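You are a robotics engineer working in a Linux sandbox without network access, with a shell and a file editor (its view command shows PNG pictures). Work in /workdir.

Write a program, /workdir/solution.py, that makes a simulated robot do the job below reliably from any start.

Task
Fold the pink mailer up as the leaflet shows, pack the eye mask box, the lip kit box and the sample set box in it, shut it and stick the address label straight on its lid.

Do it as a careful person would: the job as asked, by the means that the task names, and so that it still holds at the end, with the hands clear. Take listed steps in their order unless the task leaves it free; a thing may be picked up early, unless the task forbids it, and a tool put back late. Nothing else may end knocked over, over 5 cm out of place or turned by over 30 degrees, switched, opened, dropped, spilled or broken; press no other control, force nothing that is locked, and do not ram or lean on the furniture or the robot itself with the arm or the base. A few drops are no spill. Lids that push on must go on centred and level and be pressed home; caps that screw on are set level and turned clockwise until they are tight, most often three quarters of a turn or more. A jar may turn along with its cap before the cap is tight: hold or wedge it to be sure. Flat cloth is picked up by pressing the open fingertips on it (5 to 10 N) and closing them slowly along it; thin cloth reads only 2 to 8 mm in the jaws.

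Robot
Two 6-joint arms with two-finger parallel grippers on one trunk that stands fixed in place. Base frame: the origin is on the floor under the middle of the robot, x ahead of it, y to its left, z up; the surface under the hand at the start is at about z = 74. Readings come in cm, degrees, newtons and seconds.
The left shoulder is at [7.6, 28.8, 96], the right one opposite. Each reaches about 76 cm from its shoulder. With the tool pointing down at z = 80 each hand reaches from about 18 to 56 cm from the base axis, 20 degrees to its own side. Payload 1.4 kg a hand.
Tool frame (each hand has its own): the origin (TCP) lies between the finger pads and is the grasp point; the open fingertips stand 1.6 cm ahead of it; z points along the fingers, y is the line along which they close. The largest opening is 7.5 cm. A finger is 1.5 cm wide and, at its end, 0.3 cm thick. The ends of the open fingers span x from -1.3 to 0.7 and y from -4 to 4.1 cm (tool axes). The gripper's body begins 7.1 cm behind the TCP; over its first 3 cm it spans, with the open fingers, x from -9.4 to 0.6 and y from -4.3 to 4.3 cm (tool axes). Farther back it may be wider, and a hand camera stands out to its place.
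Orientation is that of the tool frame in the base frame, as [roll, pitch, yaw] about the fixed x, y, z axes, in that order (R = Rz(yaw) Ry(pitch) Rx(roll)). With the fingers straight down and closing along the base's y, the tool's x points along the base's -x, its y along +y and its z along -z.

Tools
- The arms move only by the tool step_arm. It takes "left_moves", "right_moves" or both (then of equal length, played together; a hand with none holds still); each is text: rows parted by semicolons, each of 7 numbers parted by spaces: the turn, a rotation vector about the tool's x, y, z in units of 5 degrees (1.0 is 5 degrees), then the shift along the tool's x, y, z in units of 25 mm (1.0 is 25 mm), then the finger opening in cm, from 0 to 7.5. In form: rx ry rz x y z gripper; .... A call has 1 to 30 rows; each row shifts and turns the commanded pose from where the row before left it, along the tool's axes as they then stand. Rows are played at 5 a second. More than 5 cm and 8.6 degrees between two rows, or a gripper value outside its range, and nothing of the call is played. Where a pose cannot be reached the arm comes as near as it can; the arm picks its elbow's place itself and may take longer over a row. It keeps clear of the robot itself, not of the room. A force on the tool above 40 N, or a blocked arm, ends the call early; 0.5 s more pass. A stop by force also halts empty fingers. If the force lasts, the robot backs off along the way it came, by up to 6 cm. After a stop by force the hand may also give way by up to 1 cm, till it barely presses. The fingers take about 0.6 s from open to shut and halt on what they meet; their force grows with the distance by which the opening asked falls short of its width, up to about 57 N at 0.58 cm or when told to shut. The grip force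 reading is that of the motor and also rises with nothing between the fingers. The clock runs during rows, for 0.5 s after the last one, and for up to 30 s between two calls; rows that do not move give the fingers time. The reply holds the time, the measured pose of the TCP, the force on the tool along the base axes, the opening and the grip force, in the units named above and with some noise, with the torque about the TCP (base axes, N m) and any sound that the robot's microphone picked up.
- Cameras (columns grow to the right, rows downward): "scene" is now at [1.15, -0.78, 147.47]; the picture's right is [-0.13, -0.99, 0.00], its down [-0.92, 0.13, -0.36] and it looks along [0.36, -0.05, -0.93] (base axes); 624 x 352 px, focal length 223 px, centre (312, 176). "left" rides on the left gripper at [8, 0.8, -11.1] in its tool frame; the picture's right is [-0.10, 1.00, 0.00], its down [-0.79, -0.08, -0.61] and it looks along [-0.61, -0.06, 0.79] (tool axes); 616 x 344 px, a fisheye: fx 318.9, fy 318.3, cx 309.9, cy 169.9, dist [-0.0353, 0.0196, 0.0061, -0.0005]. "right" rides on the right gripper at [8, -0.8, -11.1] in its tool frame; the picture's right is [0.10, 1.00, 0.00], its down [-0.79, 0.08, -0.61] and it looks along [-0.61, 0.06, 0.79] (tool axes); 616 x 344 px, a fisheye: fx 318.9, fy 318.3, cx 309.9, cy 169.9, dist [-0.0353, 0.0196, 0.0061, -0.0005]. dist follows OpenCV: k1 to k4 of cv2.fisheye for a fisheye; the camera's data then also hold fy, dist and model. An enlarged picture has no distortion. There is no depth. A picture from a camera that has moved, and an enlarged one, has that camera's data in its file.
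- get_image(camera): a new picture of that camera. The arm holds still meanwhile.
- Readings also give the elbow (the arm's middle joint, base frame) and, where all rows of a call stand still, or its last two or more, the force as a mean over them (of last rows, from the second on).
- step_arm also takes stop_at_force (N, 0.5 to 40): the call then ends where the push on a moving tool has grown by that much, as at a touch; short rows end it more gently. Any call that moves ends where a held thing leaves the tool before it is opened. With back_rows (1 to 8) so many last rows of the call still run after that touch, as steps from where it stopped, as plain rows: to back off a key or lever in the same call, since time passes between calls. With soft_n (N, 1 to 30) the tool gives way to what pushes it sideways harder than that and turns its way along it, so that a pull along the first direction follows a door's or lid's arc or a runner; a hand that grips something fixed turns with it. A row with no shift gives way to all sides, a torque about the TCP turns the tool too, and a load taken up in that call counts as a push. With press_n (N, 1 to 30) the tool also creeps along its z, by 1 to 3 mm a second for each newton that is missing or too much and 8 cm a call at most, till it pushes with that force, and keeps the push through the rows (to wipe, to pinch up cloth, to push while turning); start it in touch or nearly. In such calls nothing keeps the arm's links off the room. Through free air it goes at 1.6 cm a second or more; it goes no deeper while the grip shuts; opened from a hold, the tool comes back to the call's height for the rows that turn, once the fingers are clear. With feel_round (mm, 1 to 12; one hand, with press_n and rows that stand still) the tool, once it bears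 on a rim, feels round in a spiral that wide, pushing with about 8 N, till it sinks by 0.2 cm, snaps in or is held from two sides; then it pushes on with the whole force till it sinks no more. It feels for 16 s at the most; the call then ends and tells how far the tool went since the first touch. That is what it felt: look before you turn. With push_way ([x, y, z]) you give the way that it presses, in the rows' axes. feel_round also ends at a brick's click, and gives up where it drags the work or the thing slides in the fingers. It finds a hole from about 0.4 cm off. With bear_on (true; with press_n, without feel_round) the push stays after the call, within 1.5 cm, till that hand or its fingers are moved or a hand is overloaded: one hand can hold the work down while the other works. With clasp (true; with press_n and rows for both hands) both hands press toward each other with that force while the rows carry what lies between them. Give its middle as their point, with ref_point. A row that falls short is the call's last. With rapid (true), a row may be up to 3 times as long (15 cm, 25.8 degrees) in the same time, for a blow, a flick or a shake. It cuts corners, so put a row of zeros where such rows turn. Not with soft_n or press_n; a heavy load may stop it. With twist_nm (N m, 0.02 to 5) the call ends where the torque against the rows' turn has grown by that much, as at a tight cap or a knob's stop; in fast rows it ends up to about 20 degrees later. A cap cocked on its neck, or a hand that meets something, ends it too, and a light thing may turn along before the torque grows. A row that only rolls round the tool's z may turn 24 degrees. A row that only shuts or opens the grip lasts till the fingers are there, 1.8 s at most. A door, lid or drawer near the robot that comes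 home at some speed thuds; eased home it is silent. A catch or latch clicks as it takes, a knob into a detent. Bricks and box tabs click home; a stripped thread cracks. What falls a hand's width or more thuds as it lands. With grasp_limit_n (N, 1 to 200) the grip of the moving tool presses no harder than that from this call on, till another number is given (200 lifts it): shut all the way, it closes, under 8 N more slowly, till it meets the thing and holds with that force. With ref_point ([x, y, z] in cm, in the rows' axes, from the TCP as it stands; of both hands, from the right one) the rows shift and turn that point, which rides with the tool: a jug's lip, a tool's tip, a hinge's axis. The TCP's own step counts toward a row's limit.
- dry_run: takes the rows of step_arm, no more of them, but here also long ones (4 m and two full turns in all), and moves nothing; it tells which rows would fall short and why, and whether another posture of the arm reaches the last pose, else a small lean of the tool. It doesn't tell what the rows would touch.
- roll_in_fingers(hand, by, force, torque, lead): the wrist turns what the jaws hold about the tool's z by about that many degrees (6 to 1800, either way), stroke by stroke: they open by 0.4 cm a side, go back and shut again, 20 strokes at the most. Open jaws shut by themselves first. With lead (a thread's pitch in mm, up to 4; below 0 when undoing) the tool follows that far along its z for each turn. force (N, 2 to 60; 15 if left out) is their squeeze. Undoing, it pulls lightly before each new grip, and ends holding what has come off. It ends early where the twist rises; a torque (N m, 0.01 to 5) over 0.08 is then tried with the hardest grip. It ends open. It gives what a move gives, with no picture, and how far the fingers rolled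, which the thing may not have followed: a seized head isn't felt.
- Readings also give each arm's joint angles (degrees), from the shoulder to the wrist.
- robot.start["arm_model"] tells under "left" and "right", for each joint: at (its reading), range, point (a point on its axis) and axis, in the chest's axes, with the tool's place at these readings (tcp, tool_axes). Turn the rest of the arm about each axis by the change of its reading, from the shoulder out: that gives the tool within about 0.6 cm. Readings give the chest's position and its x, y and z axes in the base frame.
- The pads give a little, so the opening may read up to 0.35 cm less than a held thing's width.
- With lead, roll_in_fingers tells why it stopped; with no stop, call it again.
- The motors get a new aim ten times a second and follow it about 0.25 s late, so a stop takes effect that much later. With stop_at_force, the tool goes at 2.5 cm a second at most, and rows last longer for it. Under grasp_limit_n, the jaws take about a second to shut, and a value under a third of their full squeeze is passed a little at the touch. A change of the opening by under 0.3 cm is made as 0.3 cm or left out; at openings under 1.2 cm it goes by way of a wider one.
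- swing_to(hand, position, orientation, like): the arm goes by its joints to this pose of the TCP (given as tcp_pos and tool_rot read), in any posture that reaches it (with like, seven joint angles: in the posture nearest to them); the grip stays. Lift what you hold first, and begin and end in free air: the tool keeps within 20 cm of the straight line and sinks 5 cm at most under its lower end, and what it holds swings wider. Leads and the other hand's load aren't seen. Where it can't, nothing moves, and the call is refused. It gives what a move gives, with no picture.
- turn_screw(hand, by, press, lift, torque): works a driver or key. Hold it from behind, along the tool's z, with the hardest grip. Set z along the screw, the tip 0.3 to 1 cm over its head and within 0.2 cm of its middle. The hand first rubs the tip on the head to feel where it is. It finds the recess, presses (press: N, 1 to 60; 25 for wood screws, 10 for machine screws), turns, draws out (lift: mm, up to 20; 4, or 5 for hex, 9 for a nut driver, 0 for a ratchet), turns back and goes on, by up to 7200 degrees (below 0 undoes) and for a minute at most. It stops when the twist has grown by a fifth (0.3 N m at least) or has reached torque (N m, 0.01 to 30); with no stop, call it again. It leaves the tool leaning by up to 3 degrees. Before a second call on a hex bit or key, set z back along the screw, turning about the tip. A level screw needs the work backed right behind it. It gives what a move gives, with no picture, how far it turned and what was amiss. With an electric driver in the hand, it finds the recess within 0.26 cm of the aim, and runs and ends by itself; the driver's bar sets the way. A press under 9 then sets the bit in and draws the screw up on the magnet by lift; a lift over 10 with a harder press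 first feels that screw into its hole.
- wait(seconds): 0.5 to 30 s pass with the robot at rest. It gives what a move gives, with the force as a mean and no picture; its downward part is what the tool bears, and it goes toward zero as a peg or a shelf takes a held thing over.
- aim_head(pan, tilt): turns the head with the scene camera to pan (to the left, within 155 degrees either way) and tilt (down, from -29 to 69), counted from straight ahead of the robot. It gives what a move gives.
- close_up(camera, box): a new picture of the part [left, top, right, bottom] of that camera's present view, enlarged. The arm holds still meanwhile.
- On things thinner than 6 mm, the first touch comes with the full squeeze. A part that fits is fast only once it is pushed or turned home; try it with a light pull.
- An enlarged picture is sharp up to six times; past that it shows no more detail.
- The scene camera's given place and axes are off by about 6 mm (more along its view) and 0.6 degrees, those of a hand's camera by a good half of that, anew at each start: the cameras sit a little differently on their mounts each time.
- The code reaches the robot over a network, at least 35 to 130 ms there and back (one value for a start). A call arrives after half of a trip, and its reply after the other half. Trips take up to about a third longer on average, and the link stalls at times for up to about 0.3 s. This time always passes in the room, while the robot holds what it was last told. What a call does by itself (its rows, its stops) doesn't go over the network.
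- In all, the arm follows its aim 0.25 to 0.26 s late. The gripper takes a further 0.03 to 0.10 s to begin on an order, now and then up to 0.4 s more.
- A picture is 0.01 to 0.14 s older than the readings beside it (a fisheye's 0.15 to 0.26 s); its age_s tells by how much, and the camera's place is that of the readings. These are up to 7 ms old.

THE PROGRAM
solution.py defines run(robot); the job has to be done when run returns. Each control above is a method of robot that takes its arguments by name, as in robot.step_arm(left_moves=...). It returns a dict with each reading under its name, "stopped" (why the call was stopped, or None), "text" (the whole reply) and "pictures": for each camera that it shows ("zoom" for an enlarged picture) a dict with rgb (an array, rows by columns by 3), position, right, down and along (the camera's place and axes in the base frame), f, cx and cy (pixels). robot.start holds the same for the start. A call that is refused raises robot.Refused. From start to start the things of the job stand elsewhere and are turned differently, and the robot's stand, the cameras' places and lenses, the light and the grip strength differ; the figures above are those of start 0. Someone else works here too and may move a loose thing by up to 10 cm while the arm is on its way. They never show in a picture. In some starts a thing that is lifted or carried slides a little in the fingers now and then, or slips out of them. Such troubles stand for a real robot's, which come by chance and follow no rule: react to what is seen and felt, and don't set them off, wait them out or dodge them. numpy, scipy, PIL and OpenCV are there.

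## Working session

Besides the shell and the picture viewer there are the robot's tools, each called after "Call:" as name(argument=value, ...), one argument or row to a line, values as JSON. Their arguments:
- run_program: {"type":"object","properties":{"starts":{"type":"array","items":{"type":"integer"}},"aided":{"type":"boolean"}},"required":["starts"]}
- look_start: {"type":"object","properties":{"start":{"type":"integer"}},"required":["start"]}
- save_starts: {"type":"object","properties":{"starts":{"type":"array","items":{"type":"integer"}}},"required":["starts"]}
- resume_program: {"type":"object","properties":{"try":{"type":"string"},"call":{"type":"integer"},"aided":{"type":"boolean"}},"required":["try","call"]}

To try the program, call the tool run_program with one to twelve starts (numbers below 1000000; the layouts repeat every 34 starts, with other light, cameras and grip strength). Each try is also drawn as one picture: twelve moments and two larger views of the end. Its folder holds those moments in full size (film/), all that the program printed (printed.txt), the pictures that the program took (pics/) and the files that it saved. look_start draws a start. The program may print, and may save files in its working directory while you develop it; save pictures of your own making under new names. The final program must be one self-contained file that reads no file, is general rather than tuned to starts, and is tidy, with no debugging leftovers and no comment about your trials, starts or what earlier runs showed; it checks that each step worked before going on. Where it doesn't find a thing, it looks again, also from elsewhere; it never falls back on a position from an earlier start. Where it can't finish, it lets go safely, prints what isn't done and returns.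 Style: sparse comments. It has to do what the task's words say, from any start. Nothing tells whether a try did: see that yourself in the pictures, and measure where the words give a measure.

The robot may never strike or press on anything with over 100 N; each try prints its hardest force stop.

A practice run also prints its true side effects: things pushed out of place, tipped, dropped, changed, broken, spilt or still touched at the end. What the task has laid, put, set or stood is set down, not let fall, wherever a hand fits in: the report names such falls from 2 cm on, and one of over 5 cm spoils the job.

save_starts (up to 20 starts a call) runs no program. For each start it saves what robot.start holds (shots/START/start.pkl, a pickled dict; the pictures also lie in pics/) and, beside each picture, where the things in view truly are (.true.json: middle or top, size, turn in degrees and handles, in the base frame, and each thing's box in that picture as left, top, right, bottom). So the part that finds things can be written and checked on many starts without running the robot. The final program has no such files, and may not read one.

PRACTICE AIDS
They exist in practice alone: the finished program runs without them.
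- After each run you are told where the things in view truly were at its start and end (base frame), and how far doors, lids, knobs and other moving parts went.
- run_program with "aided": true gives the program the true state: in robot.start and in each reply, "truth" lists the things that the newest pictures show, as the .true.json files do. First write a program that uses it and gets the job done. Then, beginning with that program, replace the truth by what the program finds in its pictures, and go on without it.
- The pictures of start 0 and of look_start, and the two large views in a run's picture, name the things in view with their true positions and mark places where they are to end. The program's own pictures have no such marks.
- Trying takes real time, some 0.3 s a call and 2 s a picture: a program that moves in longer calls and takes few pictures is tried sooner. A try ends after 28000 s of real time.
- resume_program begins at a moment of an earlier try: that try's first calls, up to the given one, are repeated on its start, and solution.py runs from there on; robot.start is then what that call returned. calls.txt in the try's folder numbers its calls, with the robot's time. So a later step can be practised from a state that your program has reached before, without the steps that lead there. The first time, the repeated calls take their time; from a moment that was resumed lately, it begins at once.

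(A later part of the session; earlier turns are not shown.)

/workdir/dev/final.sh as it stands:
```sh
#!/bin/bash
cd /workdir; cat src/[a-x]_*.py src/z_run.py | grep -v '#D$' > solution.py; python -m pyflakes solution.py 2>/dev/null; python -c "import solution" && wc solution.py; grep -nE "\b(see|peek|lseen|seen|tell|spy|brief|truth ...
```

Call:
run_program(
  starts=[100,101,102,103,104,105,106,107,108,109,110,111],
)

```text
start 100: the program ran to its end; ended at 621 s after 268 calls; force stops 0; side effects: none; picture: runs/106_start100/film.png
truly, at the start (base frame, cm): pink mailer middle [38.5, -10.3, 74.1], turned 4.0 degrees; eye mask box middle [30.5, -40.9, 74.8], turned 5.0 degrees; pink mailer inside top [38.5, -9.9, 74.3], turned 4.0 degrees; lip kit box middle [49.1, -29.9, 74.8], turned -54.0 degrees; sample set box middle [35.2, -30.5, 74.8], turned 167.0 degrees; address label middle [31.6, 38.2, 81.5], turned -90.0 degrees; pink mailer left lid wing middle [26.7, 6.9, 74.1], turned to 0.0 degrees (shut 90.0, open 0.0); pink mailer left back ear middle [26.3, -2.2, 74.1], turned to 0.0 degrees (shut 90.0, open 0.0); pink mailer lid middle [37.2, 7.6, 74.1], turned to -0.0 degrees (shut 90.0, open 0.0); pink mailer back wall middle [37.9, -1.3, 74.1], turned to -0.0 degrees (shut 90.0, open 0.0); pink mailer left outer wall middle [26.0, -11.2, 74.1], turned to -0.0 degrees (shut 90.0, open 0.0); pink mailer left wall top middle [22.6, -11.4, 74.1], turned to 0.0 degrees (shut 90.0, open 0.0); pink mailer tuck flap middle [36.6, 16.1, 74.1], turned to -0.0 degrees (shut 90.0, open 0.0); pink mailer left inner wall middle [19.1, -11.7, 74.1], turned to 0.0 degrees (shut 90.0, open 0.0); pink mailer left front ear middle [27.5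, -20.0, 74.1], turned to -0.0 degrees (shut 90.0, open 0.0); pink mailer right lid wing middle [47.7, 8.4, 74.1], turned to 0.0 degrees (shut 90.0, open 0.0)
truly, at the end (base frame, cm): pink mailer middle [43.2, 5.9, 74.1], turned -80.0 degrees; address label middle [43.5, 4.2, 80.4], turned -80.0 degrees; label feeder middle [35.1, 38.2, 77.7], turned -90.0 degrees; pink mailer left wall top middle [41.6, 14.8, 80.5], turned to 83.4 degrees (shut 90.0, open 0.0); mailer leaflet middle [58.4, 43.3, 87.3], turned -90.0 degrees; pink mailer left outer wall middle [41.5, 15.2, 77.3], turned to 89.6 degrees (shut 90.0, open 0.0); pink mailer left inner wall middle [41.6, 14.5, 77.4], turned to 95.9 degrees (shut 90.0, open 0.0); pink mailer left lid wing middle [41.9, 13.5, 77.9], turned to 103.1 degrees (shut 90.0, open 0.0)
truly, parts that move: pink mailer left lid wing turns from 90 (shut) to 0 (open) degrees: 0 at the start, -1.3 to 172 on the way, 103.1 at the end; pink mailer left back ear turns from 90 (shut) to 0 (open) degrees: 0 at the start, -0.3 to 166.5 on the way, 89.5 at the end; pink mailer lid turns from 90 (shut) to 0 (open) degrees: -0 at the start, -1.4 to 91.4 on the way, 91.4 at the end; pink mailer back wall turns from 90 (shut) to 0 (open) degrees: -0 at the start, -1.2 to 137.4 on the way, 91 at the end; pink mailer left outer wall turns from 90 (shut) to 0 (open) degrees: -0 at the start, -0 to 90.4 on the way, 89.6 at the end; pink mailer left wall top turns from 90 (shut) to 0 (open) degrees: 0 at the start, 0 to 96.6 on the way, 83.4 at the end; pink mailer tuck flap turns from 90 (shut) to 0 (open) degrees: -0 at the start, -0.7 to 115.2 on the way, 88.2 at the end; pink mailer left inner wall turns from 90 (shut) to 0 (open) degrees: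 0 at the start, 0 to 110.5 on the way, 95.9 at the end
The mailer is folded, packed, shut and labelled.

start 101: the program ran to its end; ended at 655 s after 285 calls; force stops 0; side effects: none; picture: runs/106_start101/film.png
truly, at the start (base frame, cm): pink mailer middle [36.3, 11.3, 74.1], turned -106.0 degrees; eye mask box middle [59.8, -13.4, 74.8], turned -96.0 degrees; pink mailer inside top [36.7, 11.2, 74.3], turned -106.0 degrees; lip kit box middle [27.4, -38.9, 74.8], turned -107.0 degrees; sample set box middle [32.1, -27.4, 74.8], turned 175.0 degrees; address label middle [29.3, 39.5, 81.5], turned -58.0 degrees; pink mailer front wall middle [27.7, 13.9, 74.1], turned to 0.0 degrees (shut 90.0, open 0.0); pink mailer left front ear middle [31.0, 25.0, 74.1], turned to -0.0 degrees (shut 90.0, open 0.0); pink mailer right front ear middle [24.5, 2.7, 74.1], turned to -0.0 degrees (shut 90.0, open 0.0); pink mailer left outer wall middle [39.8, 23.3, 74.1], turned to -0.0 degrees (shut 90.0, open 0.0); pink mailer right outer wall middle [32.8, -0.7, 74.1], turned to -0.0 degrees (shut 90.0, open 0.0); pink mailer back wall middle [45.0, 8.8, 74.1], turned to -0.0 degrees (shut 90.0, open 0.0); pink mailer left wall top middle [40.8, 26.7, 74.1], turned to 0.0 degrees (shut 90.0, open 0.0); pink mailer right wall top middle [31.8, -4.0, 74.1], turned to 0.0 degrees (shut 90.0, open 0.0); pink mailer right inner wall middle [30.9, -7.3, 74.1], turned to 0.0 degrees (shut 90.0, open 0.0); pink mailer left back ear middle [48.1, 20.0, 74.1], turned to 0.0 degrees (shut 90.0, open 0.0)
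truly, at the end (base frame, cm): pink mailer middle [42.9, 6.7, 74.1], turned -80.0 degrees; address label middle [43.4, 4.8, 80.4], turned -80.0 degrees; label feeder middle [32.3, 41.3, 77.7], turned -58.0 degrees; pink mailer left wall top middle [41.4, 15.6, 80.5], turned to 85.4 degrees (shut 90.0, open 0.0); mailer leaflet middle [58.9, 45.2, 87.3], turned -95.0 degrees; pink mailer left front ear middle [38.1, 15.0, 77.2], turned to 89.5 degrees (shut 90.0, open 0.0); pink mailer left outer wall middle [41.3, 15.9, 77.3], turned to 89.6 degrees (shut 90.0, open 0.0); pink mailer left inner wall middle [41.5, 15.2, 77.4], turned to 94.0 degrees (shut 90.0, open 0.0); pink mailer left lid wing middle [41.7, 14.2, 77.9], turned to 103.1 degrees (shut 90.0, open 0.0)
truly, parts that move: pink mailer front wall turns from 90 (shut) to 0 (open) degrees: 0 at the start, 0 to 89.6 on the way, 89.4 at the end; pink mailer left front ear turns from 90 (shut) to 0 (open) degrees: -0 at the start, -0 to 157.7 on the way, 89.5 at the end; pink mailer right front ear turns from 90 (shut) to 0 (open) degrees: -0 at the start, -0 to 172 on the way, 89.5 at the end; pink mailer left outer wall turns from 90 (shut) to 0 (open) degrees: -0 at the start, -0 to 90.4 on the way, 89.6 at the end; pink mailer right outer wall turns from 90 (shut) to 0 (open) degrees: -0 at the start, -2.7 to 90.4 on the way, 89.6 at the end; pink mailer back wall turns from 90 (shut) to 0 (open) degrees: -0 at the start, -1.1 to 137.5 on the way, 90.9 at the end; pink mailer left wall top turns from 90 (shut) to 0 (open) degrees: 0 at the start, 0 to 98.5 on the way, 85.4 at the end; pink mailer right wall top turns from 90 (shut) to 0 (open) degrees: 0 at the start, 0 to 99.5 on the way, 83.6 at the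 end
The mailer is folded, packed, shut and labelled.

start 102: the program ran to its end; ended at 733 s after 337 calls; force stops 0; side effects: none; picture: runs/106_start102/film.png
truly, at the start (base frame, cm): pink mailer middle [30.8, 7.3, 74.1], turned -103.0 degrees; eye mask box middle [32.4, -26.6, 74.8], turned 145.0 degrees; pink mailer inside top [31.2, 7.2, 74.3], turned -103.0 degrees; lip kit box middle [26.0, -43.5, 74.8], turned -168.0 degrees; sample set box middle [51.3, -22.8, 74.8], turned -83.0 degrees; address label middle [21.4, 38.8, 81.5], turned -83.0 degrees; pink mailer back wall middle [39.7, 5.3, 74.1], turned to -0.0 degrees (shut 90.0, open 0.0); pink mailer front wall middle [22.0, 9.2, 74.1], turned to 0.0 degrees (shut 90.0, open 0.0); pink mailer left outer wall middle [33.5, 19.5, 74.1], turned to -0.0 degrees (shut 90.0, open 0.0); pink mailer right outer wall middle [28.1, -4.9, 74.1], turned to -0.0 degrees (shut 90.0, open 0.0); pink mailer left back ear middle [42.1, 16.7, 74.1], turned to 0.0 degrees (shut 90.0, open 0.0); pink mailer right back ear middle [37.0, -6.0, 74.1], turned to 0.0 degrees (shut 90.0, open 0.0); pink mailer lid middle [48.4, 3.4, 74.1], turned to -0.0 degrees (shut 90.0, open 0.0); pink mailer left wall top middle [34.3, 22.9, 74.1], turned to 0.0 degrees (shut 90.0, open 0.0); pink mailer left front ear middle [24.7, 20.6, 74.1], turned to -0.0 degrees (shut 90.0, open 0.0); pink mailer right wall top middle [27.4, -8.3, 74.1], turned to 0.0 degrees (shut 90.0, open 0.0)
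truly, at the end (base frame, cm): pink mailer middle [46.2, -0.1, 74.1], turned -98.0 degrees; pink mailer inside top [46.6, -0.1, 74.3], turned -98.0 degrees; address label middle [45.7, -2.1, 80.4], turned -97.0 degrees; label feeder middle [24.8, 39.5, 77.7], turned -84.0 degrees; mailer leaflet middle [58.4, 41.2, 87.3], turned -90.0 degrees; pink mailer right wall top middle [44.9, -9.0, 80.5], turned to 81.7 degrees (shut 90.0, open 0.0)
truly, parts that move: pink mailer back wall turns from 90 (shut) to 0 (open) degrees: -0 at the start, -1 to 137.5 on the way, 90.8 at the end; pink mailer front wall turns from 90 (shut) to 0 (open) degrees: 0 at the start, 0 to 89.5 on the way, 89.4 at the end; pink mailer left outer wall turns from 90 (shut) to 0 (open) degrees: -0 at the start, -0 to 90.4 on the way, 89.6 at the end; pink mailer right outer wall turns from 90 (shut) to 0 (open) degrees: -0 at the start, -0 to 90.4 on the way, 89.6 at the end; pink mailer left back ear turns from 90 (shut) to 0 (open) degrees: 0 at the start, -1.2 to 161.2 on the way, 89.5 at the end; pink mailer right back ear turns from 90 (shut) to 0 (open) degrees: 0 at the start, -1.3 to 148 on the way, 89.5 at the end; pink mailer lid turns from 90 (shut) to 0 (open) degrees: -0 at the start, -1.4 to 91.5 on the way, 91.5 at the end; pink mailer left wall top turns from 90 (shut) to 0 (open) degrees: 0 at the start, 0 to 99.2 on the way, 84.3 at the end
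The mailer is folded, packed, shut and labelled.

start 103: the program ran to its end; ended at 632 s after 276 calls; force stops 0; side effects: none; picture: runs/106_start103/film.png
truly, at the start (base frame, cm): pink mailer middle [44.4, 11.6, 74.1], turned -94.0 degrees; eye mask box middle [35.6, -21.2, 74.8], turned -5.0 degrees; pink mailer inside top [44.8, 11.5, 74.3], turned -94.0 degrees; lip kit box middle [52.6, -33.5, 74.8], turned 164.0 degrees; sample set box middle [53.6, -12.2, 74.8], turned -136.0 degrees; address label middle [38.1, 45.4, 81.5], turned -112.0 degrees; pink mailer left front ear middle [36.4, 23.8, 74.1], turned to -0.0 degrees (shut 90.0, open 0.0); pink mailer front wall middle [35.4, 12.3, 74.1], turned to 0.0 degrees (shut 90.0, open 0.0); pink mailer left outer wall middle [45.4, 24.0, 74.1], turned to -0.0 degrees (shut 90.0, open 0.0); pink mailer left wall top middle [45.7, 27.5, 74.1], turned to 0.0 degrees (shut 90.0, open 0.0); pink mailer left inner wall middle [45.9, 30.9, 74.1], turned to 0.0 degrees (shut 90.0, open 0.0); pink mailer right front ear middle [34.7, 0.7, 74.1], turned to -0.0 degrees (shut 90.0, open 0.0); pink mailer left back ear middle [54.2, 22.5, 74.1], turned to 0.0 degrees (shut 90.0, open 0.0); pink mailer back wall middle [53.5, 10.9, 74.1], turned to -0.0 degrees (shut 90.0, open 0.0); pink mailer right outer wall middle [43.5, -0.9, 74.1], turned to -0.0 degrees (shut 90.0, open 0.0); label feeder middle [41.4, 44.0, 77.7], turned -112.0 degrees
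truly, at the end (base frame, cm): pink mailer middle [46.1, -0.1, 74.1], turned -100.0 degrees; address label middle [45.7, -2.3, 80.4], turned -100.0 degrees; label feeder middle [41.4, 44.0, 77.7], turned -112.0 degrees; mailer leaflet middle [62.6, 51.8, 87.3], turned -88.0 degrees; pink mailer right wall top middle [44.5, -9.0, 80.5], turned to 83.5 degrees (shut 90.0, open 0.0)
truly, parts that move: pink mailer left front ear turns from 90 (shut) to 0 (open) degrees: -0 at the start, -0 to 163.8 on the way, 89.7 at the end; pink mailer front wall turns from 90 (shut) to 0 (open) degrees: 0 at the start, 0 to 90 on the way, 89.4 at the end; pink mailer left outer wall turns from 90 (shut) to 0 (open) degrees: -0 at the start, -0 to 90.5 on the way, 89.6 at the end; pink mailer left wall top turns from 90 (shut) to 0 (open) degrees: 0 at the start, 0 to 90.2 on the way, 82.5 at the end; pink mailer left inner wall turns from 90 (shut) to 0 (open) degrees: 0 at the start, 0 to 110.9 on the way, 96.7 at the end; pink mailer right front ear turns from 90 (shut) to 0 (open) degrees: -0 at the start, -0 to 172 on the way, 89.6 at the end; pink mailer left back ear turns from 90 (shut) to 0 (open) degrees: 0 at the start, -1.2 to 169.8 on the way, 89.8 at the end; pink mailer back wall turns from 90 (shut) to 0 (open) degrees: -0 at the start, -0.8 to 137.7 on the way, 90.8 at the end
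The mailer is folded, packed, shut and labelled.

start 104: the program ran to its end; ended at 638 s after 272 calls; force stops 0; side effects: none; picture: runs/106_start104/film.png
truly, at the start (base frame, cm): pink mailer middle [37.9, -0.3, 74.1], turned -75.0 degrees; eye mask box middle [31.5, -22.7, 74.8], turned -128.0 degrees; pink mailer inside top [38.3, -0.2, 74.3], turned -75.0 degrees; lip kit box middle [46.1, -30.5, 74.8], turned -76.0 degrees; sample set box middle [66.7, -17.3, 74.8], turned 161.0 degrees; address label middle [47.1, 41.1, 81.5], turned -82.0 degrees; pink mailer right inner wall middle [42.8, -19.1, 74.1], turned to 0.0 degrees (shut 90.0, open 0.0); pink mailer right wall top middle [42.0, -15.8, 74.1], turned to 0.0 degrees (shut 90.0, open 0.0); pink mailer right front ear middle [32.2, -13.8, 74.1], turned to -0.0 degrees (shut 90.0, open 0.0); pink mailer right outer wall middle [41.1, -12.4, 74.1], turned to -0.0 degrees (shut 90.0, open 0.0); label feeder middle [50.6, 41.6, 77.7], turned -82.0 degrees; pink mailer right back ear middle [49.5, -9.3, 74.1], turned to 0.0 degrees (shut 90.0, open 0.0); pink mailer front wall middle [29.2, -2.6, 74.1], turned to 0.0 degrees (shut 90.0, open 0.0); pink mailer back wall middle [46.7, 2.0, 74.1], turned to -0.0 degrees (shut 90.0, open 0.0); pink mailer right lid wing middle [58.0, -5.9, 74.1], turned to 0.0 degrees (shut 90.0, open 0.0); mailer leaflet middle [68.4, 46.2, 87.3], turned -90.0 degrees
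truly, at the end (base frame, cm): address label middle [42.4, 4.7, 80.4], turned -81.0 degrees; label feeder middle [50.6, 41.6, 77.7], turned -82.0 degrees; pink mailer left wall top middle [40.7, 15.3, 80.5], turned to 82.1 degrees (shut 90.0, open 0.0); pink mailer left outer wall middle [40.7, 15.6, 77.3], turned to 89.6 degrees (shut 90.0, open 0.0); pink mailer left inner wall middle [40.8, 14.9, 77.4], turned to 97.2 degrees (shut 90.0, open 0.0); pink mailer left lid wing middle [41.0, 14.0, 77.9], turned to 103.1 degrees (shut 90.0, open 0.0)
truly, parts that move: pink mailer right inner wall turns from 90 (shut) to 0 (open) degrees: 0 at the start, -0.1 to 104.1 on the way, 98.4 at the end; pink mailer right wall top turns from 90 (shut) to 0 (open) degrees: 0 at the start, -0.1 to 99 on the way, 80.8 at the end; pink mailer right front ear turns from 90 (shut) to 0 (open) degrees: -0 at the start, -0 to 172 on the way, 89.5 at the end; pink mailer right outer wall turns from 90 (shut) to 0 (open) degrees: -0 at the start, -2.7 to 90.4 on the way, 89.6 at the end; pink mailer right back ear turns from 90 (shut) to 0 (open) degrees: 0 at the start, -0.3 to 149.7 on the way, 89.5 at the end; pink mailer front wall turns from 90 (shut) to 0 (open) degrees: 0 at the start, 0 to 89.4 on the way, 89.4 at the end; pink mailer back wall turns from 90 (shut) to 0 (open) degrees: -0 at the start, -1.1 to 137.2 on the way, 91 at the end; pink mailer right lid wing turns from 90 (shut) to 0 (open) degrees: 0 at the start, -20.2 to 172 on the way, 103.3 at the end
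The mailer is folded, packed, shut and labelled.

start 105: the program ran to its end; ended at 750 s after 299 calls; force stops 0; side effects: none; picture: runs/106_start105/film.png
truly, at the start (base frame, cm): pink mailer middle [41.5, 2.6, 74.1], turned 124.0 degrees; eye mask box middle [24.2, -31.2, 74.8], turned 8.0 degrees; pink mailer inside top [41.2, 2.4, 74.3], turned 124.0 degrees; lip kit box middle [45.0, -27.3, 74.8], turned -180.0 degrees; sample set box middle [55.2, -24.7, 74.8], turned -53.0 degrees; address label middle [29.7, 32.4, 81.5], turned -87.0 degrees; pink mailer right outer wall middle [34.6, 13.1, 74.1], turned to -0.0 degrees (shut 90.0, open 0.0); pink mailer right back ear middle [27.7, 7.4, 74.1], turned to 0.0 degrees (shut 90.0, open 0.0); pink mailer right wall top middle [32.7, 16.0, 74.1], turned to 0.0 degrees (shut 90.0, open 0.0); pink mailer left lid wing middle [32.3, -16.1, 74.1], turned to 0.0 degrees (shut 90.0, open 0.0); pink mailer right inner wall middle [30.8, 18.8, 74.1], turned to 0.0 degrees (shut 90.0, open 0.0); pink mailer back wall middle [34.0, -2.4, 74.1], turned to -0.0 degrees (shut 90.0, open 0.0); pink mailer right front ear middle [42.5, 17.2, 74.1], turned to -0.0 degrees (shut 90.0, open 0.0); pink mailer left back ear middle [40.5, -12.0, 74.1], turned to 0.0 degrees (shut 90.0, open 0.0); pink mailer right lid wing middle [20.7, 1.5, 74.1], turned to 0.0 degrees (shut 90.0, open 0.0); pink mailer front wall middle [49.0, 7.6, 74.1], turned to 0.0 degrees (shut 90.0, open 0.0)
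truly, at the end (base frame, cm): pink mailer middle [47.1, -0.2, 74.1], turned -99.0 degrees; pink mailer inside top [47.5, -0.3, 74.3], turned -99.0 degrees; address label middle [46.7, -2.1, 80.4], turned -98.0 degrees; label feeder middle [33.3, 32.7, 77.7], turned -87.0 degrees; mailer leaflet middle [58.6, 40.9, 87.3], turned -89.0 degrees; pink mailer right wall top middle [45.7, -9.2, 80.5], turned to 80.7 degrees (shut 90.0, open 0.0)
truly, parts that move: pink mailer right outer wall turns from 90 (shut) to 0 (open) degrees: -0 at the start, -3.7 to 90.4 on the way, 89.6 at the end; pink mailer right back ear turns from 90 (shut) to 0 (open) degrees: 0 at the start, -0.7 to 144.8 on the way, 89.5 at the end; pink mailer right wall top turns from 90 (shut) to 0 (open) degrees: 0 at the start, 0 to 98.9 on the way, 80.7 at the end; pink mailer left lid wing turns from 90 (shut) to 0 (open) degrees: 0 at the start, -7.8 to 172 on the way, 103 at the end; pink mailer right inner wall turns from 90 (shut) to 0 (open) degrees: 0 at the start, 0 to 108.3 on the way, 98.5 at the end; pink mailer back wall turns from 90 (shut) to 0 (open) degrees: -0 at the start, -0.8 to 137.7 on the way, 90.9 at the end; pink mailer right front ear turns from 90 (shut) to 0 (open) degrees: -0 at the start, -0 to 172 on the way, 89.6 at the end; pink mailer left back ear turns from 90 (shut) to 0 (open) degrees: 0 at the start, -1.2 to 170.7 on the way, 90 at the end
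The mailer is folded, packed, shut and labelled.

start 106: the program ran to its end; ended at 606 s after 254 calls; force stops 0; side effects: none; picture: runs/106_start106/film.png
truly, at the start (base frame, cm): pink mailer middle [36.6, -5.0, 74.1], turned -91.0 degrees; eye mask box middle [46.0, -43.1, 74.8], turned -52.0 degrees; pink mailer inside top [37.0, -5.0, 74.3], turned -91.0 degrees; lip kit box middle [29.1, -38.5, 74.8], turned -45.0 degrees; sample set box middle [51.3, -26.4, 74.8], turned 76.0 degrees; address label middle [39.3, 32.5, 81.5], turned -111.0 degrees; pink mailer right inner wall middle [36.3, -24.4, 74.1], turned to 0.0 degrees (shut 90.0, open 0.0); pink mailer left front ear middle [27.9, 6.7, 74.1], turned to -0.0 degrees (shut 90.0, open 0.0); pink mailer right wall top middle [36.4, -21.0, 74.1], turned to 0.0 degrees (shut 90.0, open 0.0); pink mailer right front ear middle [27.5, -16.5, 74.1], turned to -0.0 degrees (shut 90.0, open 0.0); pink mailer front wall middle [27.6, -4.9, 74.1], turned to 0.0 degrees (shut 90.0, open 0.0); pink mailer right outer wall middle [36.4, -17.5, 74.1], turned to -0.0 degrees (shut 90.0, open 0.0); pink mailer left outer wall middle [36.9, 7.5, 74.1], turned to -0.0 degrees (shut 90.0, open 0.0); pink mailer left wall top middle [36.9, 11.0, 74.1], turned to 0.0 degrees (shut 90.0, open 0.0); pink mailer left inner wall middle [37.0, 14.4, 74.1], turned to 0.0 degrees (shut 90.0, open 0.0); pink mailer left back ear middle [45.8, 6.4, 74.1], turned to 0.0 degrees (shut 90.0, open 0.0)
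truly, at the end (base frame, cm): pink mailer middle [46.1, 3.8, 74.1], turned -87.0 degrees; eye mask box middle [45.7, 3.4, 75.1], turned 93.0 degrees; pink mailer inside top [46.5, 3.8, 74.3], turned -87.0 degrees; lip kit box middle [45.9, 2.4, 76.7], turned 94.0 degrees; sample set box middle [46.1, 2.9, 78.4], turned 95.0 degrees; address label middle [39.3, 32.5, 81.5], turned -111.0 degrees; label feeder middle [42.6, 31.2, 77.7], turned -111.0 degrees; pink mailer left lid wing middle [46.3, 11.5, 83.9], turned to 102.9 degrees (shut 90.0, open 0.0); pink mailer left wall top middle [45.6, 12.8, 80.5], turned to 82.6 degrees (shut 90.0, open 0.0); pink mailer left front ear middle [42.3, 12.6, 77.2], turned to 89.5 degrees (shut 90.0, open 0.0); mailer leaflet middle [63.4, 36.2, 87.3], turned -90.0 degrees; pink mailer left outer wall middle [45.6, 13.1, 77.3], turned to 89.6 degrees (shut 90.0, open 0.0); pink mailer left inner wall middle [45.6, 12.4, 77.4], turned to 96.7 degrees (shut 90.0, open 0.0); pink mailer tuck flap middle [43.9, 3.6, 92.2], turned to -1.2 degrees (shut 90.0, open 0.0)
truly, parts that move: pink mailer right inner wall turns from 90 (shut) to 0 (open) degrees: 0 at the start, 0 to 108 on the way, 98.4 at the end; pink mailer left front ear turns from 90 (shut) to 0 (open) degrees: -0 at the start, -0 to 147.2 on the way, 89.5 at the end; pink mailer right wall top turns from 90 (shut) to 0 (open) degrees: 0 at the start, 0 to 98.6 on the way, 80.9 at the end; pink mailer right front ear turns from 90 (shut) to 0 (open) degrees: -0 at the start, -0 to 172 on the way, 89.5 at the end; pink mailer front wall turns from 90 (shut) to 0 (open) degrees: 0 at the start, 0 to 89.5 on the way, 89.5 at the end; pink mailer right outer wall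 turns from 90 (shut) to 0 (open) degrees: -0 at the start, -4.3 to 90.4 on the way, 89.6 at the end; pink mailer left outer wall turns from 90 (shut) to 0 (open) degrees: -0 at the start, -0 to 90.4 on the way, 89.6 at the end; pink mailer left wall top turns from 90 (shut) to 0 (open) degrees: 0 at the start, 0 to 95.3 on the way, 82.6 at the end
Stopped: the left hand cannot reach [51. 12. 99.]. Not done: shut the lid, stick on the label.

start 107: the program ran to its end; ended at 652 s after 276 calls; force stops 0; side effects: none; picture: runs/106_start107/film.png
truly, at the start (base frame, cm): pink mailer middle [33.0, -2.2, 74.1], turned -109.0 degrees; eye mask box middle [24.2, -36.3, 74.8], turned 22.0 degrees; pink mailer inside top [33.3, -2.3, 74.3], turned -109.0 degrees; lip kit box middle [36.4, -29.7, 74.8], turned -155.0 degrees; sample set box middle [53.1, -34.4, 74.8], turned -57.0 degrees; address label middle [30.9, 36.2, 81.5], turned -103.0 degrees; pink mailer front wall middle [24.4, 0.7, 74.1], turned to 0.0 degrees (shut 90.0, open 0.0); pink mailer left front ear middle [28.2, 11.7, 74.1], turned to -0.0 degrees (shut 90.0, open 0.0); pink mailer right back ear middle [37.7, -16.1, 74.1], turned to 0.0 degrees (shut 90.0, open 0.0); pink mailer left outer wall middle [37.0, 9.7, 74.1], turned to -0.0 degrees (shut 90.0, open 0.0); pink mailer right inner wall middle [26.7, -20.6, 74.1], turned to 0.0 degrees (shut 90.0, open 0.0); pink mailer right wall top middle [27.8, -17.3, 74.1], turned to 0.0 degrees (shut 90.0, open 0.0); pink mailer right lid wing middle [46.6, -17.9, 74.1], turned to 0.0 degrees (shut 90.0, open 0.0); pink mailer left wall top middle [38.1, 13.0, 74.1], turned to 0.0 degrees (shut 90.0, open 0.0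); pink mailer right outer wall middle [29.0, -14.0, 74.1], turned to -0.0 degrees (shut 90.0, open 0.0); pink mailer right front ear middle [20.8, -10.3, 74.1], turned to -0.0 degrees (shut 90.0, open 0.0)
truly, at the end (base frame, cm): pink mailer middle [42.6, -2.4, 74.1], turned -97.0 degrees; address label middle [41.9, -4.2, 80.4], turned -97.0 degrees; label feeder middle [34.3, 35.3, 77.7], turned -103.0 degrees; mailer leaflet middle [58.2, 32.9, 87.3], turned -89.0 degrees; pink mailer right wall top middle [41.5, -11.3, 80.5], turned to 80.9 degrees (shut 90.0, open 0.0); pink mailer right outer wall middle [41.5, -11.7, 77.3], turned to 89.6 degrees (shut 90.0, open 0.0); pink mailer right inner wall middle [41.5, -11.0, 77.5], turned to 98.4 degrees (shut 90.0, open 0.0); pink mailer right lid wing middle [41.8, -10.0, 77.9], turned to 103.1 degrees (shut 90.0, open 0.0)
truly, parts that move: pink mailer front wall turns from 90 (shut) to 0 (open) degrees: 0 at the start, 0 to 90 on the way, 89.4 at the end; pink mailer left front ear turns from 90 (shut) to 0 (open) degrees: -0 at the start, -0 to 162.7 on the way, 89.9 at the end; pink mailer right back ear turns from 90 (shut) to 0 (open) degrees: 0 at the start, -1.2 to 155.1 on the way, 89.5 at the end; pink mailer left outer wall turns from 90 (shut) to 0 (open) degrees: -0 at the start, -0 to 90.6 on the way, 89.6 at the end; pink mailer right inner wall turns from 90 (shut) to 0 (open) degrees: 0 at the start, 0 to 107 on the way, 98.4 at the end; pink mailer right wall top turns from 90 (shut) to 0 (open) degrees: 0 at the start, 0 to 98.7 on the way, 80.9 at the end; pink mailer right lid wing turns from 90 (shut) to 0 (open) degrees: 0 at the start, -16.4 to 172 on the way, 103.1 at the end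; pink mailer left wall top turns from 90 (shut) to 0 (open) degrees: 0 at the start, 0 to 95 on the way, 88.4 at the end
The mailer is folded, packed, shut and labelled.

start 108: the program ran to its end; ended at 653 s after 289 calls; force stops 0; side effects: none; picture: runs/106_start108/film.png
truly, at the start (base frame, cm): pink mailer middle [23.9, 6.4, 74.1], turned -94.0 degrees; eye mask box middle [40.1, -33.2, 74.8], turned -136.0 degrees; pink mailer inside top [24.3, 6.4, 74.3], turned -94.0 degrees; lip kit box middle [24.3, -38.7, 74.8], turned -130.0 degrees; sample set box middle [33.4, -16.1, 74.8], turned 48.0 degrees; address label middle [30.5, 43.0, 81.5], turned -116.0 degrees; pink mailer back wall middle [32.9, 5.8, 74.1], turned to -0.0 degrees (shut 90.0, open 0.0); pink mailer right inner wall middle [22.5, -12.9, 74.1], turned to 0.0 degrees (shut 90.0, open 0.0); pink mailer right back ear middle [32.0, -5.8, 74.1], turned to 0.0 degrees (shut 90.0, open 0.0); pink mailer right lid wing middle [41.1, -5.3, 74.1], turned to 0.0 degrees (shut 90.0, open 0.0); pink mailer right wall top middle [22.8, -9.5, 74.1], turned to 0.0 degrees (shut 90.0, open 0.0); pink mailer front wall middle [14.9, 7.1, 74.1], turned to -0.0 degrees (shut 90.0, open 0.0); pink mailer right outer wall middle [23.0, -6.0, 74.1], turned to -0.0 degrees (shut 90.0, open 0.0); pink mailer left back ear middle [33.6, 17.4, 74.1], turned to 0.0 degrees (shut 90.0, open 0.0); pink mailer left outer wall middle [24.7, 18.9, 74.1], turned to -0.0 degrees (shut 90.0, open 0.0); pink mailer lid middle [41.8, 5.2, 74.1], turned to -0.0 degrees (shut 90.0, open 0.0)
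truly, at the end (base frame, cm): pink mailer middle [43.0, -1.6, 74.1], turned -113.0 degrees; address label middle [42.0, -3.8, 80.4], turned -113.0 degrees; label feeder middle [33.7, 41.5, 77.7], turned -116.0 degrees; mailer leaflet middle [58.1, 40.4, 87.3], turned -91.0 degrees; pink mailer right wall top middle [39.5, -9.9, 80.5], turned to 81.5 degrees (shut 90.0, open 0.0); pink mailer right outer wall middle [39.3, -10.2, 77.3], turned to 89.6 degrees (shut 90.0, open 0.0); pink mailer right front ear middle [36.4, -8.6, 77.2], turned to 89.6 degrees (shut 90.0, open 0.0); pink mailer right inner wall middle [39.6, -9.5, 77.5], turned to 97.8 degrees (shut 90.0, open 0.0); pink mailer right lid wing middle [40.7, -7.0, 79.9], turned to 172.0 degrees (shut 90.0, open 0.0)
truly, parts that move: pink mailer back wall turns from 90 (shut) to 0 (open) degrees: -0 at the start, -1.3 to 137.5 on the way, 91.1 at the end; pink mailer right inner wall turns from 90 (shut) to 0 (open) degrees: 0 at the start, 0 to 105.6 on the way, 97.8 at the end; pink mailer right back ear turns from 90 (shut) to 0 (open) degrees: 0 at the start, -1.1 to 153.3 on the way, 89.5 at the end; pink mailer right lid wing turns from 90 (shut) to 0 (open) degrees: 0 at the start, -12.2 to 172 on the way, 172 at the end; pink mailer right wall top turns from 90 (shut) to 0 (open) degrees: 0 at the start, 0 to 99 on the way, 81.5 at the end; pink mailer front wall turns from 90 (shut) to 0 (open) degrees: -0 at the start, -0 to 89.4 on the way, 89.2 at the end; pink mailer right outer wall turns from 90 (shut) to 0 (open) degrees: -0 at the start, -0 to 90.4 on the way, 89.6 at the end; pink mailer left back ear turns from 90 (shut) to 0 (open) degrees: 0 at the start, -0.5 to 157.8 on the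 way, 90.4 at the end
The mailer is folded, packed, shut and labelled.

start 109: the program ran to its end; ended at 644 s after 277 calls; force stops 0; side effects: none; picture: runs/106_start109/film.png
truly, at the start (base frame, cm): pink mailer middle [31.3, 10.9, 74.1], turned -86.0 degrees; eye mask box middle [51.9, -9.0, 74.8], turned -11.0 degrees; pink mailer inside top [31.7, 10.9, 74.3], turned -86.0 degrees; lip kit box middle [30.5, -30.5, 74.8], turned -5.0 degrees; sample set box middle [45.9, -24.3, 74.8], turned -78.0 degrees; address label middle [39.5, 49.3, 81.5], turned -55.0 degrees; pink mailer front wall middle [22.3, 10.2, 74.1], turned to 0.0 degrees (shut 90.0, open 0.0); pink mailer left outer wall middle [30.4, 23.3, 74.1], turned to -0.0 degrees (shut 90.0, open 0.0); pink mailer back wall middle [40.3, 11.5, 74.1], turned to -0.0 degrees (shut 90.0, open 0.0); pink mailer left front ear middle [21.6, 21.8, 74.1], turned to -0.0 degrees (shut 90.0, open 0.0); pink mailer left back ear middle [39.4, 23.1, 74.1], turned to 0.0 degrees (shut 90.0, open 0.0); pink mailer left wall top middle [30.2, 26.8, 74.1], turned to 0.0 degrees (shut 90.0, open 0.0); pink mailer right outer wall middle [32.1, -1.6, 74.1], turned to -0.0 degrees (shut 90.0, open 0.0); pink mailer left inner wall middle [29.9, 30.2, 74.1], turned to 0.0 degrees (shut 90.0, open 0.0); pink mailer right front ear middle [23.2, -1.4, 74.1], turned to -0.0 degrees (shut 90.0, open 0.0); pink mailer right back ear middle [41.0, -0.1, 74.1], turned to 0.0 degrees (shut 90.0, open 0.0)
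truly, at the end (base frame, cm): pink mailer middle [43.8, 6.3, 74.1], turned -83.0 degrees; address label middle [44.0, 4.4, 80.4], turned -83.0 degrees; label feeder middle [42.4, 51.3, 77.7], turned -55.0 degrees; pink mailer left wall top middle [42.7, 15.3, 80.5], turned to 82.0 degrees (shut 90.0, open 0.0); pink mailer left outer wall middle [42.6, 15.6, 77.3], turned to 89.6 degrees (shut 90.0, open 0.0); pink mailer left inner wall middle [42.7, 14.9, 77.4], turned to 97.3 degrees (shut 90.0, open 0.0); pink mailer left lid wing middle [42.9, 13.9, 77.9], turned to 103.1 degrees (shut 90.0, open 0.0); mailer leaflet middle [62.8, 52.1, 87.3], turned -89.0 degrees
truly, parts that move: pink mailer front wall turns from 90 (shut) to 0 (open) degrees: 0 at the start, 0 to 89.5 on the way, 89.4 at the end; pink mailer left outer wall turns from 90 (shut) to 0 (open) degrees: -0 at the start, -0 to 90.5 on the way, 89.6 at the end; pink mailer back wall turns from 90 (shut) to 0 (open) degrees: -0 at the start, -1.1 to 137.3 on the way, 91 at the end; pink mailer left front ear turns from 90 (shut) to 0 (open) degrees: -0 at the start, -0 to 161.4 on the way, 89.5 at the end; pink mailer left back ear turns from 90 (shut) to 0 (open) degrees: 0 at the start, -1.1 to 165.3 on the way, 89.5 at the end; pink mailer left wall top turns from 90 (shut) to 0 (open) degrees: 0 at the start, 0 to 97.7 on the way, 82 at the end; pink mailer right outer wall turns from 90 (shut) to 0 (open) degrees: -0 at the start, -2.5 to 90.4 on the way, 89.6 at the end; pink mailer left inner wall turns from 90 (shut) to 0 (open) degrees: 0 at the start, 0 to 110.9 on the way, 97.3 at the end
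The mailer is folded, packed, shut and labelled.

start 110: the program ran to its end; ended at 690 s after 296 calls; force stops 0; side effects: none; picture: runs/106_start110/film.png
truly, at the start (base frame, cm): pink mailer middle [46.8, -4.7, 74.1], turned -7.0 degrees; eye mask box middle [30.7, -37.2, 74.8], turned -133.0 degrees; pink mailer inside top [46.9, -4.3, 74.3], turned -7.0 degrees; lip kit box middle [44.8, -32.1, 74.8], turned 125.0 degrees; sample set box middle [34.8, -22.2, 74.8], turned 162.0 degrees; address label middle [37.2, 43.9, 81.5], turned -91.0 degrees; pink mailer left back ear middle [36.3, 5.5, 74.1], turned to 0.0 degrees (shut 90.0, open 0.0); pink mailer left lid wing middle [38.5, 14.4, 74.1], turned to 0.0 degrees (shut 90.0, open 0.0); pink mailer left wall top middle [31.0, -2.8, 74.1], turned to 0.0 degrees (shut 90.0, open 0.0); pink mailer left outer wall middle [34.4, -3.2, 74.1], turned to -0.0 degrees (shut 90.0, open 0.0); pink mailer left inner wall middle [27.6, -2.4, 74.1], turned to 0.0 degrees (shut 90.0, open 0.0); pink mailer left front ear middle [34.3, -12.2, 74.1], turned to -0.0 degrees (shut 90.0, open 0.0); pink mailer front wall middle [45.8, -13.6, 74.1], turned to 0.0 degrees (shut 90.0, open 0.0); pink mailer back wall middle [47.9, 4.3, 74.1], turned to -0.0 degrees (shut 90.0, open 0.0); pink mailer lid middle [48.9, 13.2, 74.1], turned to -0.0 degrees (shut 90.0, open 0.0); pink mailer tuck flap middle [49.9, 21.6, 74.1], turned to -0.0 degrees (shut 90.0, open 0.0)
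truly, at the end (base frame, cm): pink mailer middle [47.6, 0.0, 74.1], turned -99.0 degrees; address label middle [47.3, -2.1, 80.4], turned -99.0 degrees; label feeder middle [40.7, 43.8, 77.7], turned -91.0 degrees; mailer leaflet middle [62.2, 46.7, 87.3], turned -88.0 degrees; pink mailer right wall top middle [46.2, -9.0, 80.5], turned to 81.7 degrees (shut 90.0, open 0.0)
truly, parts that move: pink mailer left back ear turns from 90 (shut) to 0 (open) degrees: 0 at the start, -0.8 to 166 on the way, 89.9 at the end; pink mailer left lid wing turns from 90 (shut) to 0 (open) degrees: 0 at the start, -1.3 to 172 on the way, 102.9 at the end; pink mailer left wall top turns from 90 (shut) to 0 (open) degrees: 0 at the start, 0 to 98 on the way, 86.4 at the end; pink mailer left outer wall turns from 90 (shut) to 0 (open) degrees: -0 at the start, -0 to 90.4 on the way, 89.6 at the end; pink mailer left inner wall turns from 90 (shut) to 0 (open) degrees: 0 at the start, 0 to 107.8 on the way, 92.9 at the end; pink mailer left front ear turns from 90 (shut) to 0 (open) degrees: -0 at the start, -0 to 145.9 on the way, 89.5 at the end; pink mailer front wall turns from 90 (shut) to 0 (open) degrees: 0 at the start, 0 to 89.4 on the way, 89.3 at the end; pink mailer back wall turns from 90 (shut) to 0 (open) degrees: -0 at the start, -1.2 to 136.9 on the way, 91.1 at the end
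The mailer is folded, packed, shut and labelled.

start 111: the program ran to its end; ended at 649 s after 280 calls; force stops 0; side effects: none; picture: runs/106_start111/film.png
truly, at the start (base frame, cm): pink mailer middle [43.9, 5.1, 74.1], turned -77.0 degrees; eye mask box middle [36.2, -18.3, 74.8], turned 75.0 degrees; pink mailer inside top [44.3, 5.2, 74.3], turned -77.0 degrees; lip kit box middle [49.4, -34.8, 74.8], turned 86.0 degrees; sample set box middle [58.5, -29.7, 74.8], turned 117.0 degrees; address label middle [43.5, 49.9, 81.5], turned -95.0 degrees; pink mailer right front ear middle [37.7, -8.2, 74.1], turned to -0.0 degrees (shut 90.0, open 0.0); pink mailer front wall middle [35.1, 3.1, 74.1], turned to 0.0 degrees (shut 90.0, open 0.0); pink mailer right wall top middle [47.4, -10.5, 74.1], turned to 0.0 degrees (shut 90.0, open 0.0); pink mailer right outer wall middle [46.6, -7.1, 74.1], turned to -0.0 degrees (shut 90.0, open 0.0); pink mailer right inner wall middle [48.1, -13.8, 74.1], turned to 0.0 degrees (shut 90.0, open 0.0); label feeder middle [47.0, 49.6, 77.7], turned -95.0 degrees; pink mailer right back ear middle [55.1, -4.3, 74.1], turned to 0.0 degrees (shut 90.0, open 0.0); pink mailer left inner wall middle [39.6, 24.0, 74.1], turned to 0.0 degrees (shut 90.0, open 0.0); pink mailer left front ear middle [32.6, 14.5, 74.1], turned to -0.0 degrees (shut 90.0, open 0.0); pink mailer left wall top middle [40.4, 20.7, 74.1], turned to 0.0 degrees (shut 90.0, open 0.0)
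truly, at the end (base frame, cm): pink mailer middle [46.5, 0.0, 74.1], turned -98.0 degrees; address label middle [46.3, -1.6, 80.4], turned -98.0 degrees; label feeder middle [47.0, 49.6, 77.7], turned -95.0 degrees; pink mailer right wall top middle [45.2, -8.9, 80.5], turned to 81.6 degrees (shut 90.0, open 0.0)
truly, parts that move: pink mailer right front ear turns from 90 (shut) to 0 (open) degrees: -0 at the start, -0 to 172 on the way, 89.6 at the end; pink mailer front wall turns from 90 (shut) to 0 (open) degrees: 0 at the start, 0 to 89.5 on the way, 89.4 at the end; pink mailer right wall top turns from 90 (shut) to 0 (open) degrees: 0 at the start, 0 to 99.2 on the way, 81.6 at the end; pink mailer right outer wall turns from 90 (shut) to 0 (open) degrees: -0 at the start, -0.3 to 90.4 on the way, 89.6 at the end; pink mailer right inner wall turns from 90 (shut) to 0 (open) degrees: 0 at the start, 0 to 105.9 on the way, 97.7 at the end; pink mailer right back ear turns from 90 (shut) to 0 (open) degrees: 0 at the start, -1.9 to 140.1 on the way, 89.5 at the end; pink mailer left inner wall turns from 90 (shut) to 0 (open) degrees: 0 at the start, 0 to 103.3 on the way, 95.1 at the end; pink mailer left front ear turns from 90 (shut) to 0 (open) degrees: -0 at the start, -0 to 156.9 on the way, 89.5 at the end
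The mailer is folded, packed, shut and labelled.
```

```bash
cd /workdir; for d in runs/09[05]_* runs/105_*; do grep "SEE.*laid" $d/log.txt | grep -oE "wing[LR]=[0-9.]+|tuck=[0-9.]+" | tr '\n' ' '; echo -n "|"; done; echo; ls runs/106_start108/pics | grep png | tail -22 | tr '\n' ' '; echo; ls runs/106_start106/pics | grep png | tail -8 | tr '\n' ' '; tail -32 runs/106_start106/calls.txt | cut -c1-150| tr '\n' ';'; for d in runs/105_*; do sed -n '/STEP tuck_in/,$p' $d/log.txt | grep LOOK | head -1 | cut -c1-150; done
```

```text
||||tuck=88.3 wingR=103.3 |||tuck=88.3 wingR=103.3 ||||||tuck=88.3 wingR=103.3 |tuck=88.4 wingR=172.0 ||||tuck=88.3 wingR=103.3 |tuck=88.4 wingR=103.3 ||tuck=88.3 wingR=103.1 |tuck=88.3 wingR=103.1 |tuck=88.3 wingR=103.1 |tuck=88.3 wingR=103.2 |tuck=88.3 wingR=103.3 |tuck=88.2 wingR=103.1 |tuck=88.2 wingR=103.1 |tuck=88.4 wingR=103.3 |tuck=88.2 wingR=103.1 |tuck=88.3 wingR=103.3 |tuck=88.3 wingR=103.1 |tuck=88.4 wingR=103.1 |tuck=88.4 wingR=103.1 |tuck=88.2 wingR=103.0 |tuck=88.4 wingR=103.2 |
240_zoom.png 242_right.png 253_zoom.png 254_zoom.png 256_zoom.png 260_zoom.png 274_zoom.png 283_zoom.png 284_zoom.png 294_zoom.png 296_right.png 298_zoom.png 299_zoom.png 305_zoom.png 307_left.png 309_left.png 313_left.png 314_zoom.png 318_right.png 321_right.png 331_zoom.png 332_zoom.png 
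251_zoom.png 253_right.png 265_zoom.png 266_zoom.png 268_zoom.png 272_zoom.png 287_zoom.png 288_zoom.png 223 539.1 s step_arm;224 540.5 s step_arm;225 540.7 s close_up;226 541.0 s close_up;227 545.9 s step_arm;228 546.0 s close_up;229 547.7 s step_arm;230 549.0 s step_arm;231 551.6 s step_arm;232 551.8 s close_up;233 552.9 s step_arm;234 553.8 s swing_to;235 558.9 s step_arm;236 562.2 s step_arm;237 563.7 s step_arm;238 565.9 s step_arm;239 567.0 s step_arm;240 569.7 s step_arm;241 573.0 s step_arm;242 574.5 s step_arm;243 577.1 s wait;244 579.2 s step_arm;245 584.1 s step_arm;246 584.2 s close_up;247 584.6 s close_up;248 587.0 s step_arm;249 591.7 s step_arm;250 595.0 s step_arm;251 596.0 s step_arm;252 597.9 s step_arm;253 598.8 s swing_to;254 605.5 s step_arm;   LOOK 257 (42.9,6.4,-79) moved [ 0.9 -0.6] -3 share 0.58/82 err [-0.58 -0.04] -1 z0.3 tilt1 lid=54/50 tuck=0/2 wingL=105/103 | front~=92
   LOOK 262 (42.5,6.5,-78) moved [ 0.5 -0.5] -2 share 0.70/107 err [-1.06  0.06] 1 z0.2 tilt1 lid=50/51 tuck=2/-1 wingL=105/103 | front~=91 topR=80.4
   LOOK 258 (42.5,6.6,-78) moved [ 0.5 -0.4] -2 share 0.52/82 err [-0.34 -0.22] 0 z0.3 tilt1 lid=49/48 tuck=1/-0 wingL=105/103 | front~=92 topR=80.7
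   LOOK 248 (42.8,6.5,-79) moved [ 0.8 -0.5] -3 share 0.48/74 err [ 0.05 -0.17] 0 z0.3 tilt1 lid=51/50 tuck=1/-0 wingL=103/103 | front~=92 topR=80.4
   LOOK 241 (42.3,6.7,-78) moved [ 0.3 -0.3] -2 share 0.48/73 err [-0.98 -0.34] 0 z0.4 tilt2 lid=52/48 tuck=2 wingL=105/103 | front~=94 topR=80.4
   LOOK 241 (42.6,6.6,-79) moved [ 0.6 -0.4] -3 share 0.54/83 err [-0.09 -0.29] -1 z0.2 tilt1 lid=51/50 tuck=-0/-1 wingL=105/103 | earFR=89.5 front~=9
   LOOK 252 (42.7,6.6,-78) moved [ 0.7 -0.4] -2 share 0.54/79 err [-0.22 -0.38] -0 z0.2 tilt1 lid=51/50 tuck=0/-0 wingL=105/103 | front~=91
   LOOK 255 (42.7,6.5,-79) moved [ 0.7 -0.5] -3 share 0.52/76 err [-1.16 -0.37] -1 z0.1 tilt1 lid=51/49 tuck=0/-0 wingL=103/103 | front~=89
   LOOK 242 (42.7,6.5,-79) moved [ 0.7 -0.5] -3 share 0.52/79 err [-0.01 -0.01] 0 z0.2 tilt1 lid=50/50 tuck=1/-0 wingL=105/103 | front~=91 topR=80.4
   LOOK 274 (42.6,6.7,-78) moved [ 0.6 -0.3] -2 share 0.51/77 err [0.96 0.28] 1 z0.3 tilt1 lid=51/49 tuck=2/-0 wingL=105/103 | front~=92 topR=80.6
   LOOK 252 (42.4,6.5,-78) moved [ 0.4 -0.5] -2 share 0.55/84 err [ 0.45 -0.23] 0 z0.3 tilt1 lid=51/50 tuck=1/-1 wingL=107/103 | front~=92
   LOOK 278 (42.7,6.7,-79) moved [ 0.7 -0.3] -3 share 0.49/78 err [-0.56  0.37] -1 z0.3 tilt1 lid=52/49 tuck=1 wingL=105/103 | front~=92 topR=80.7
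```

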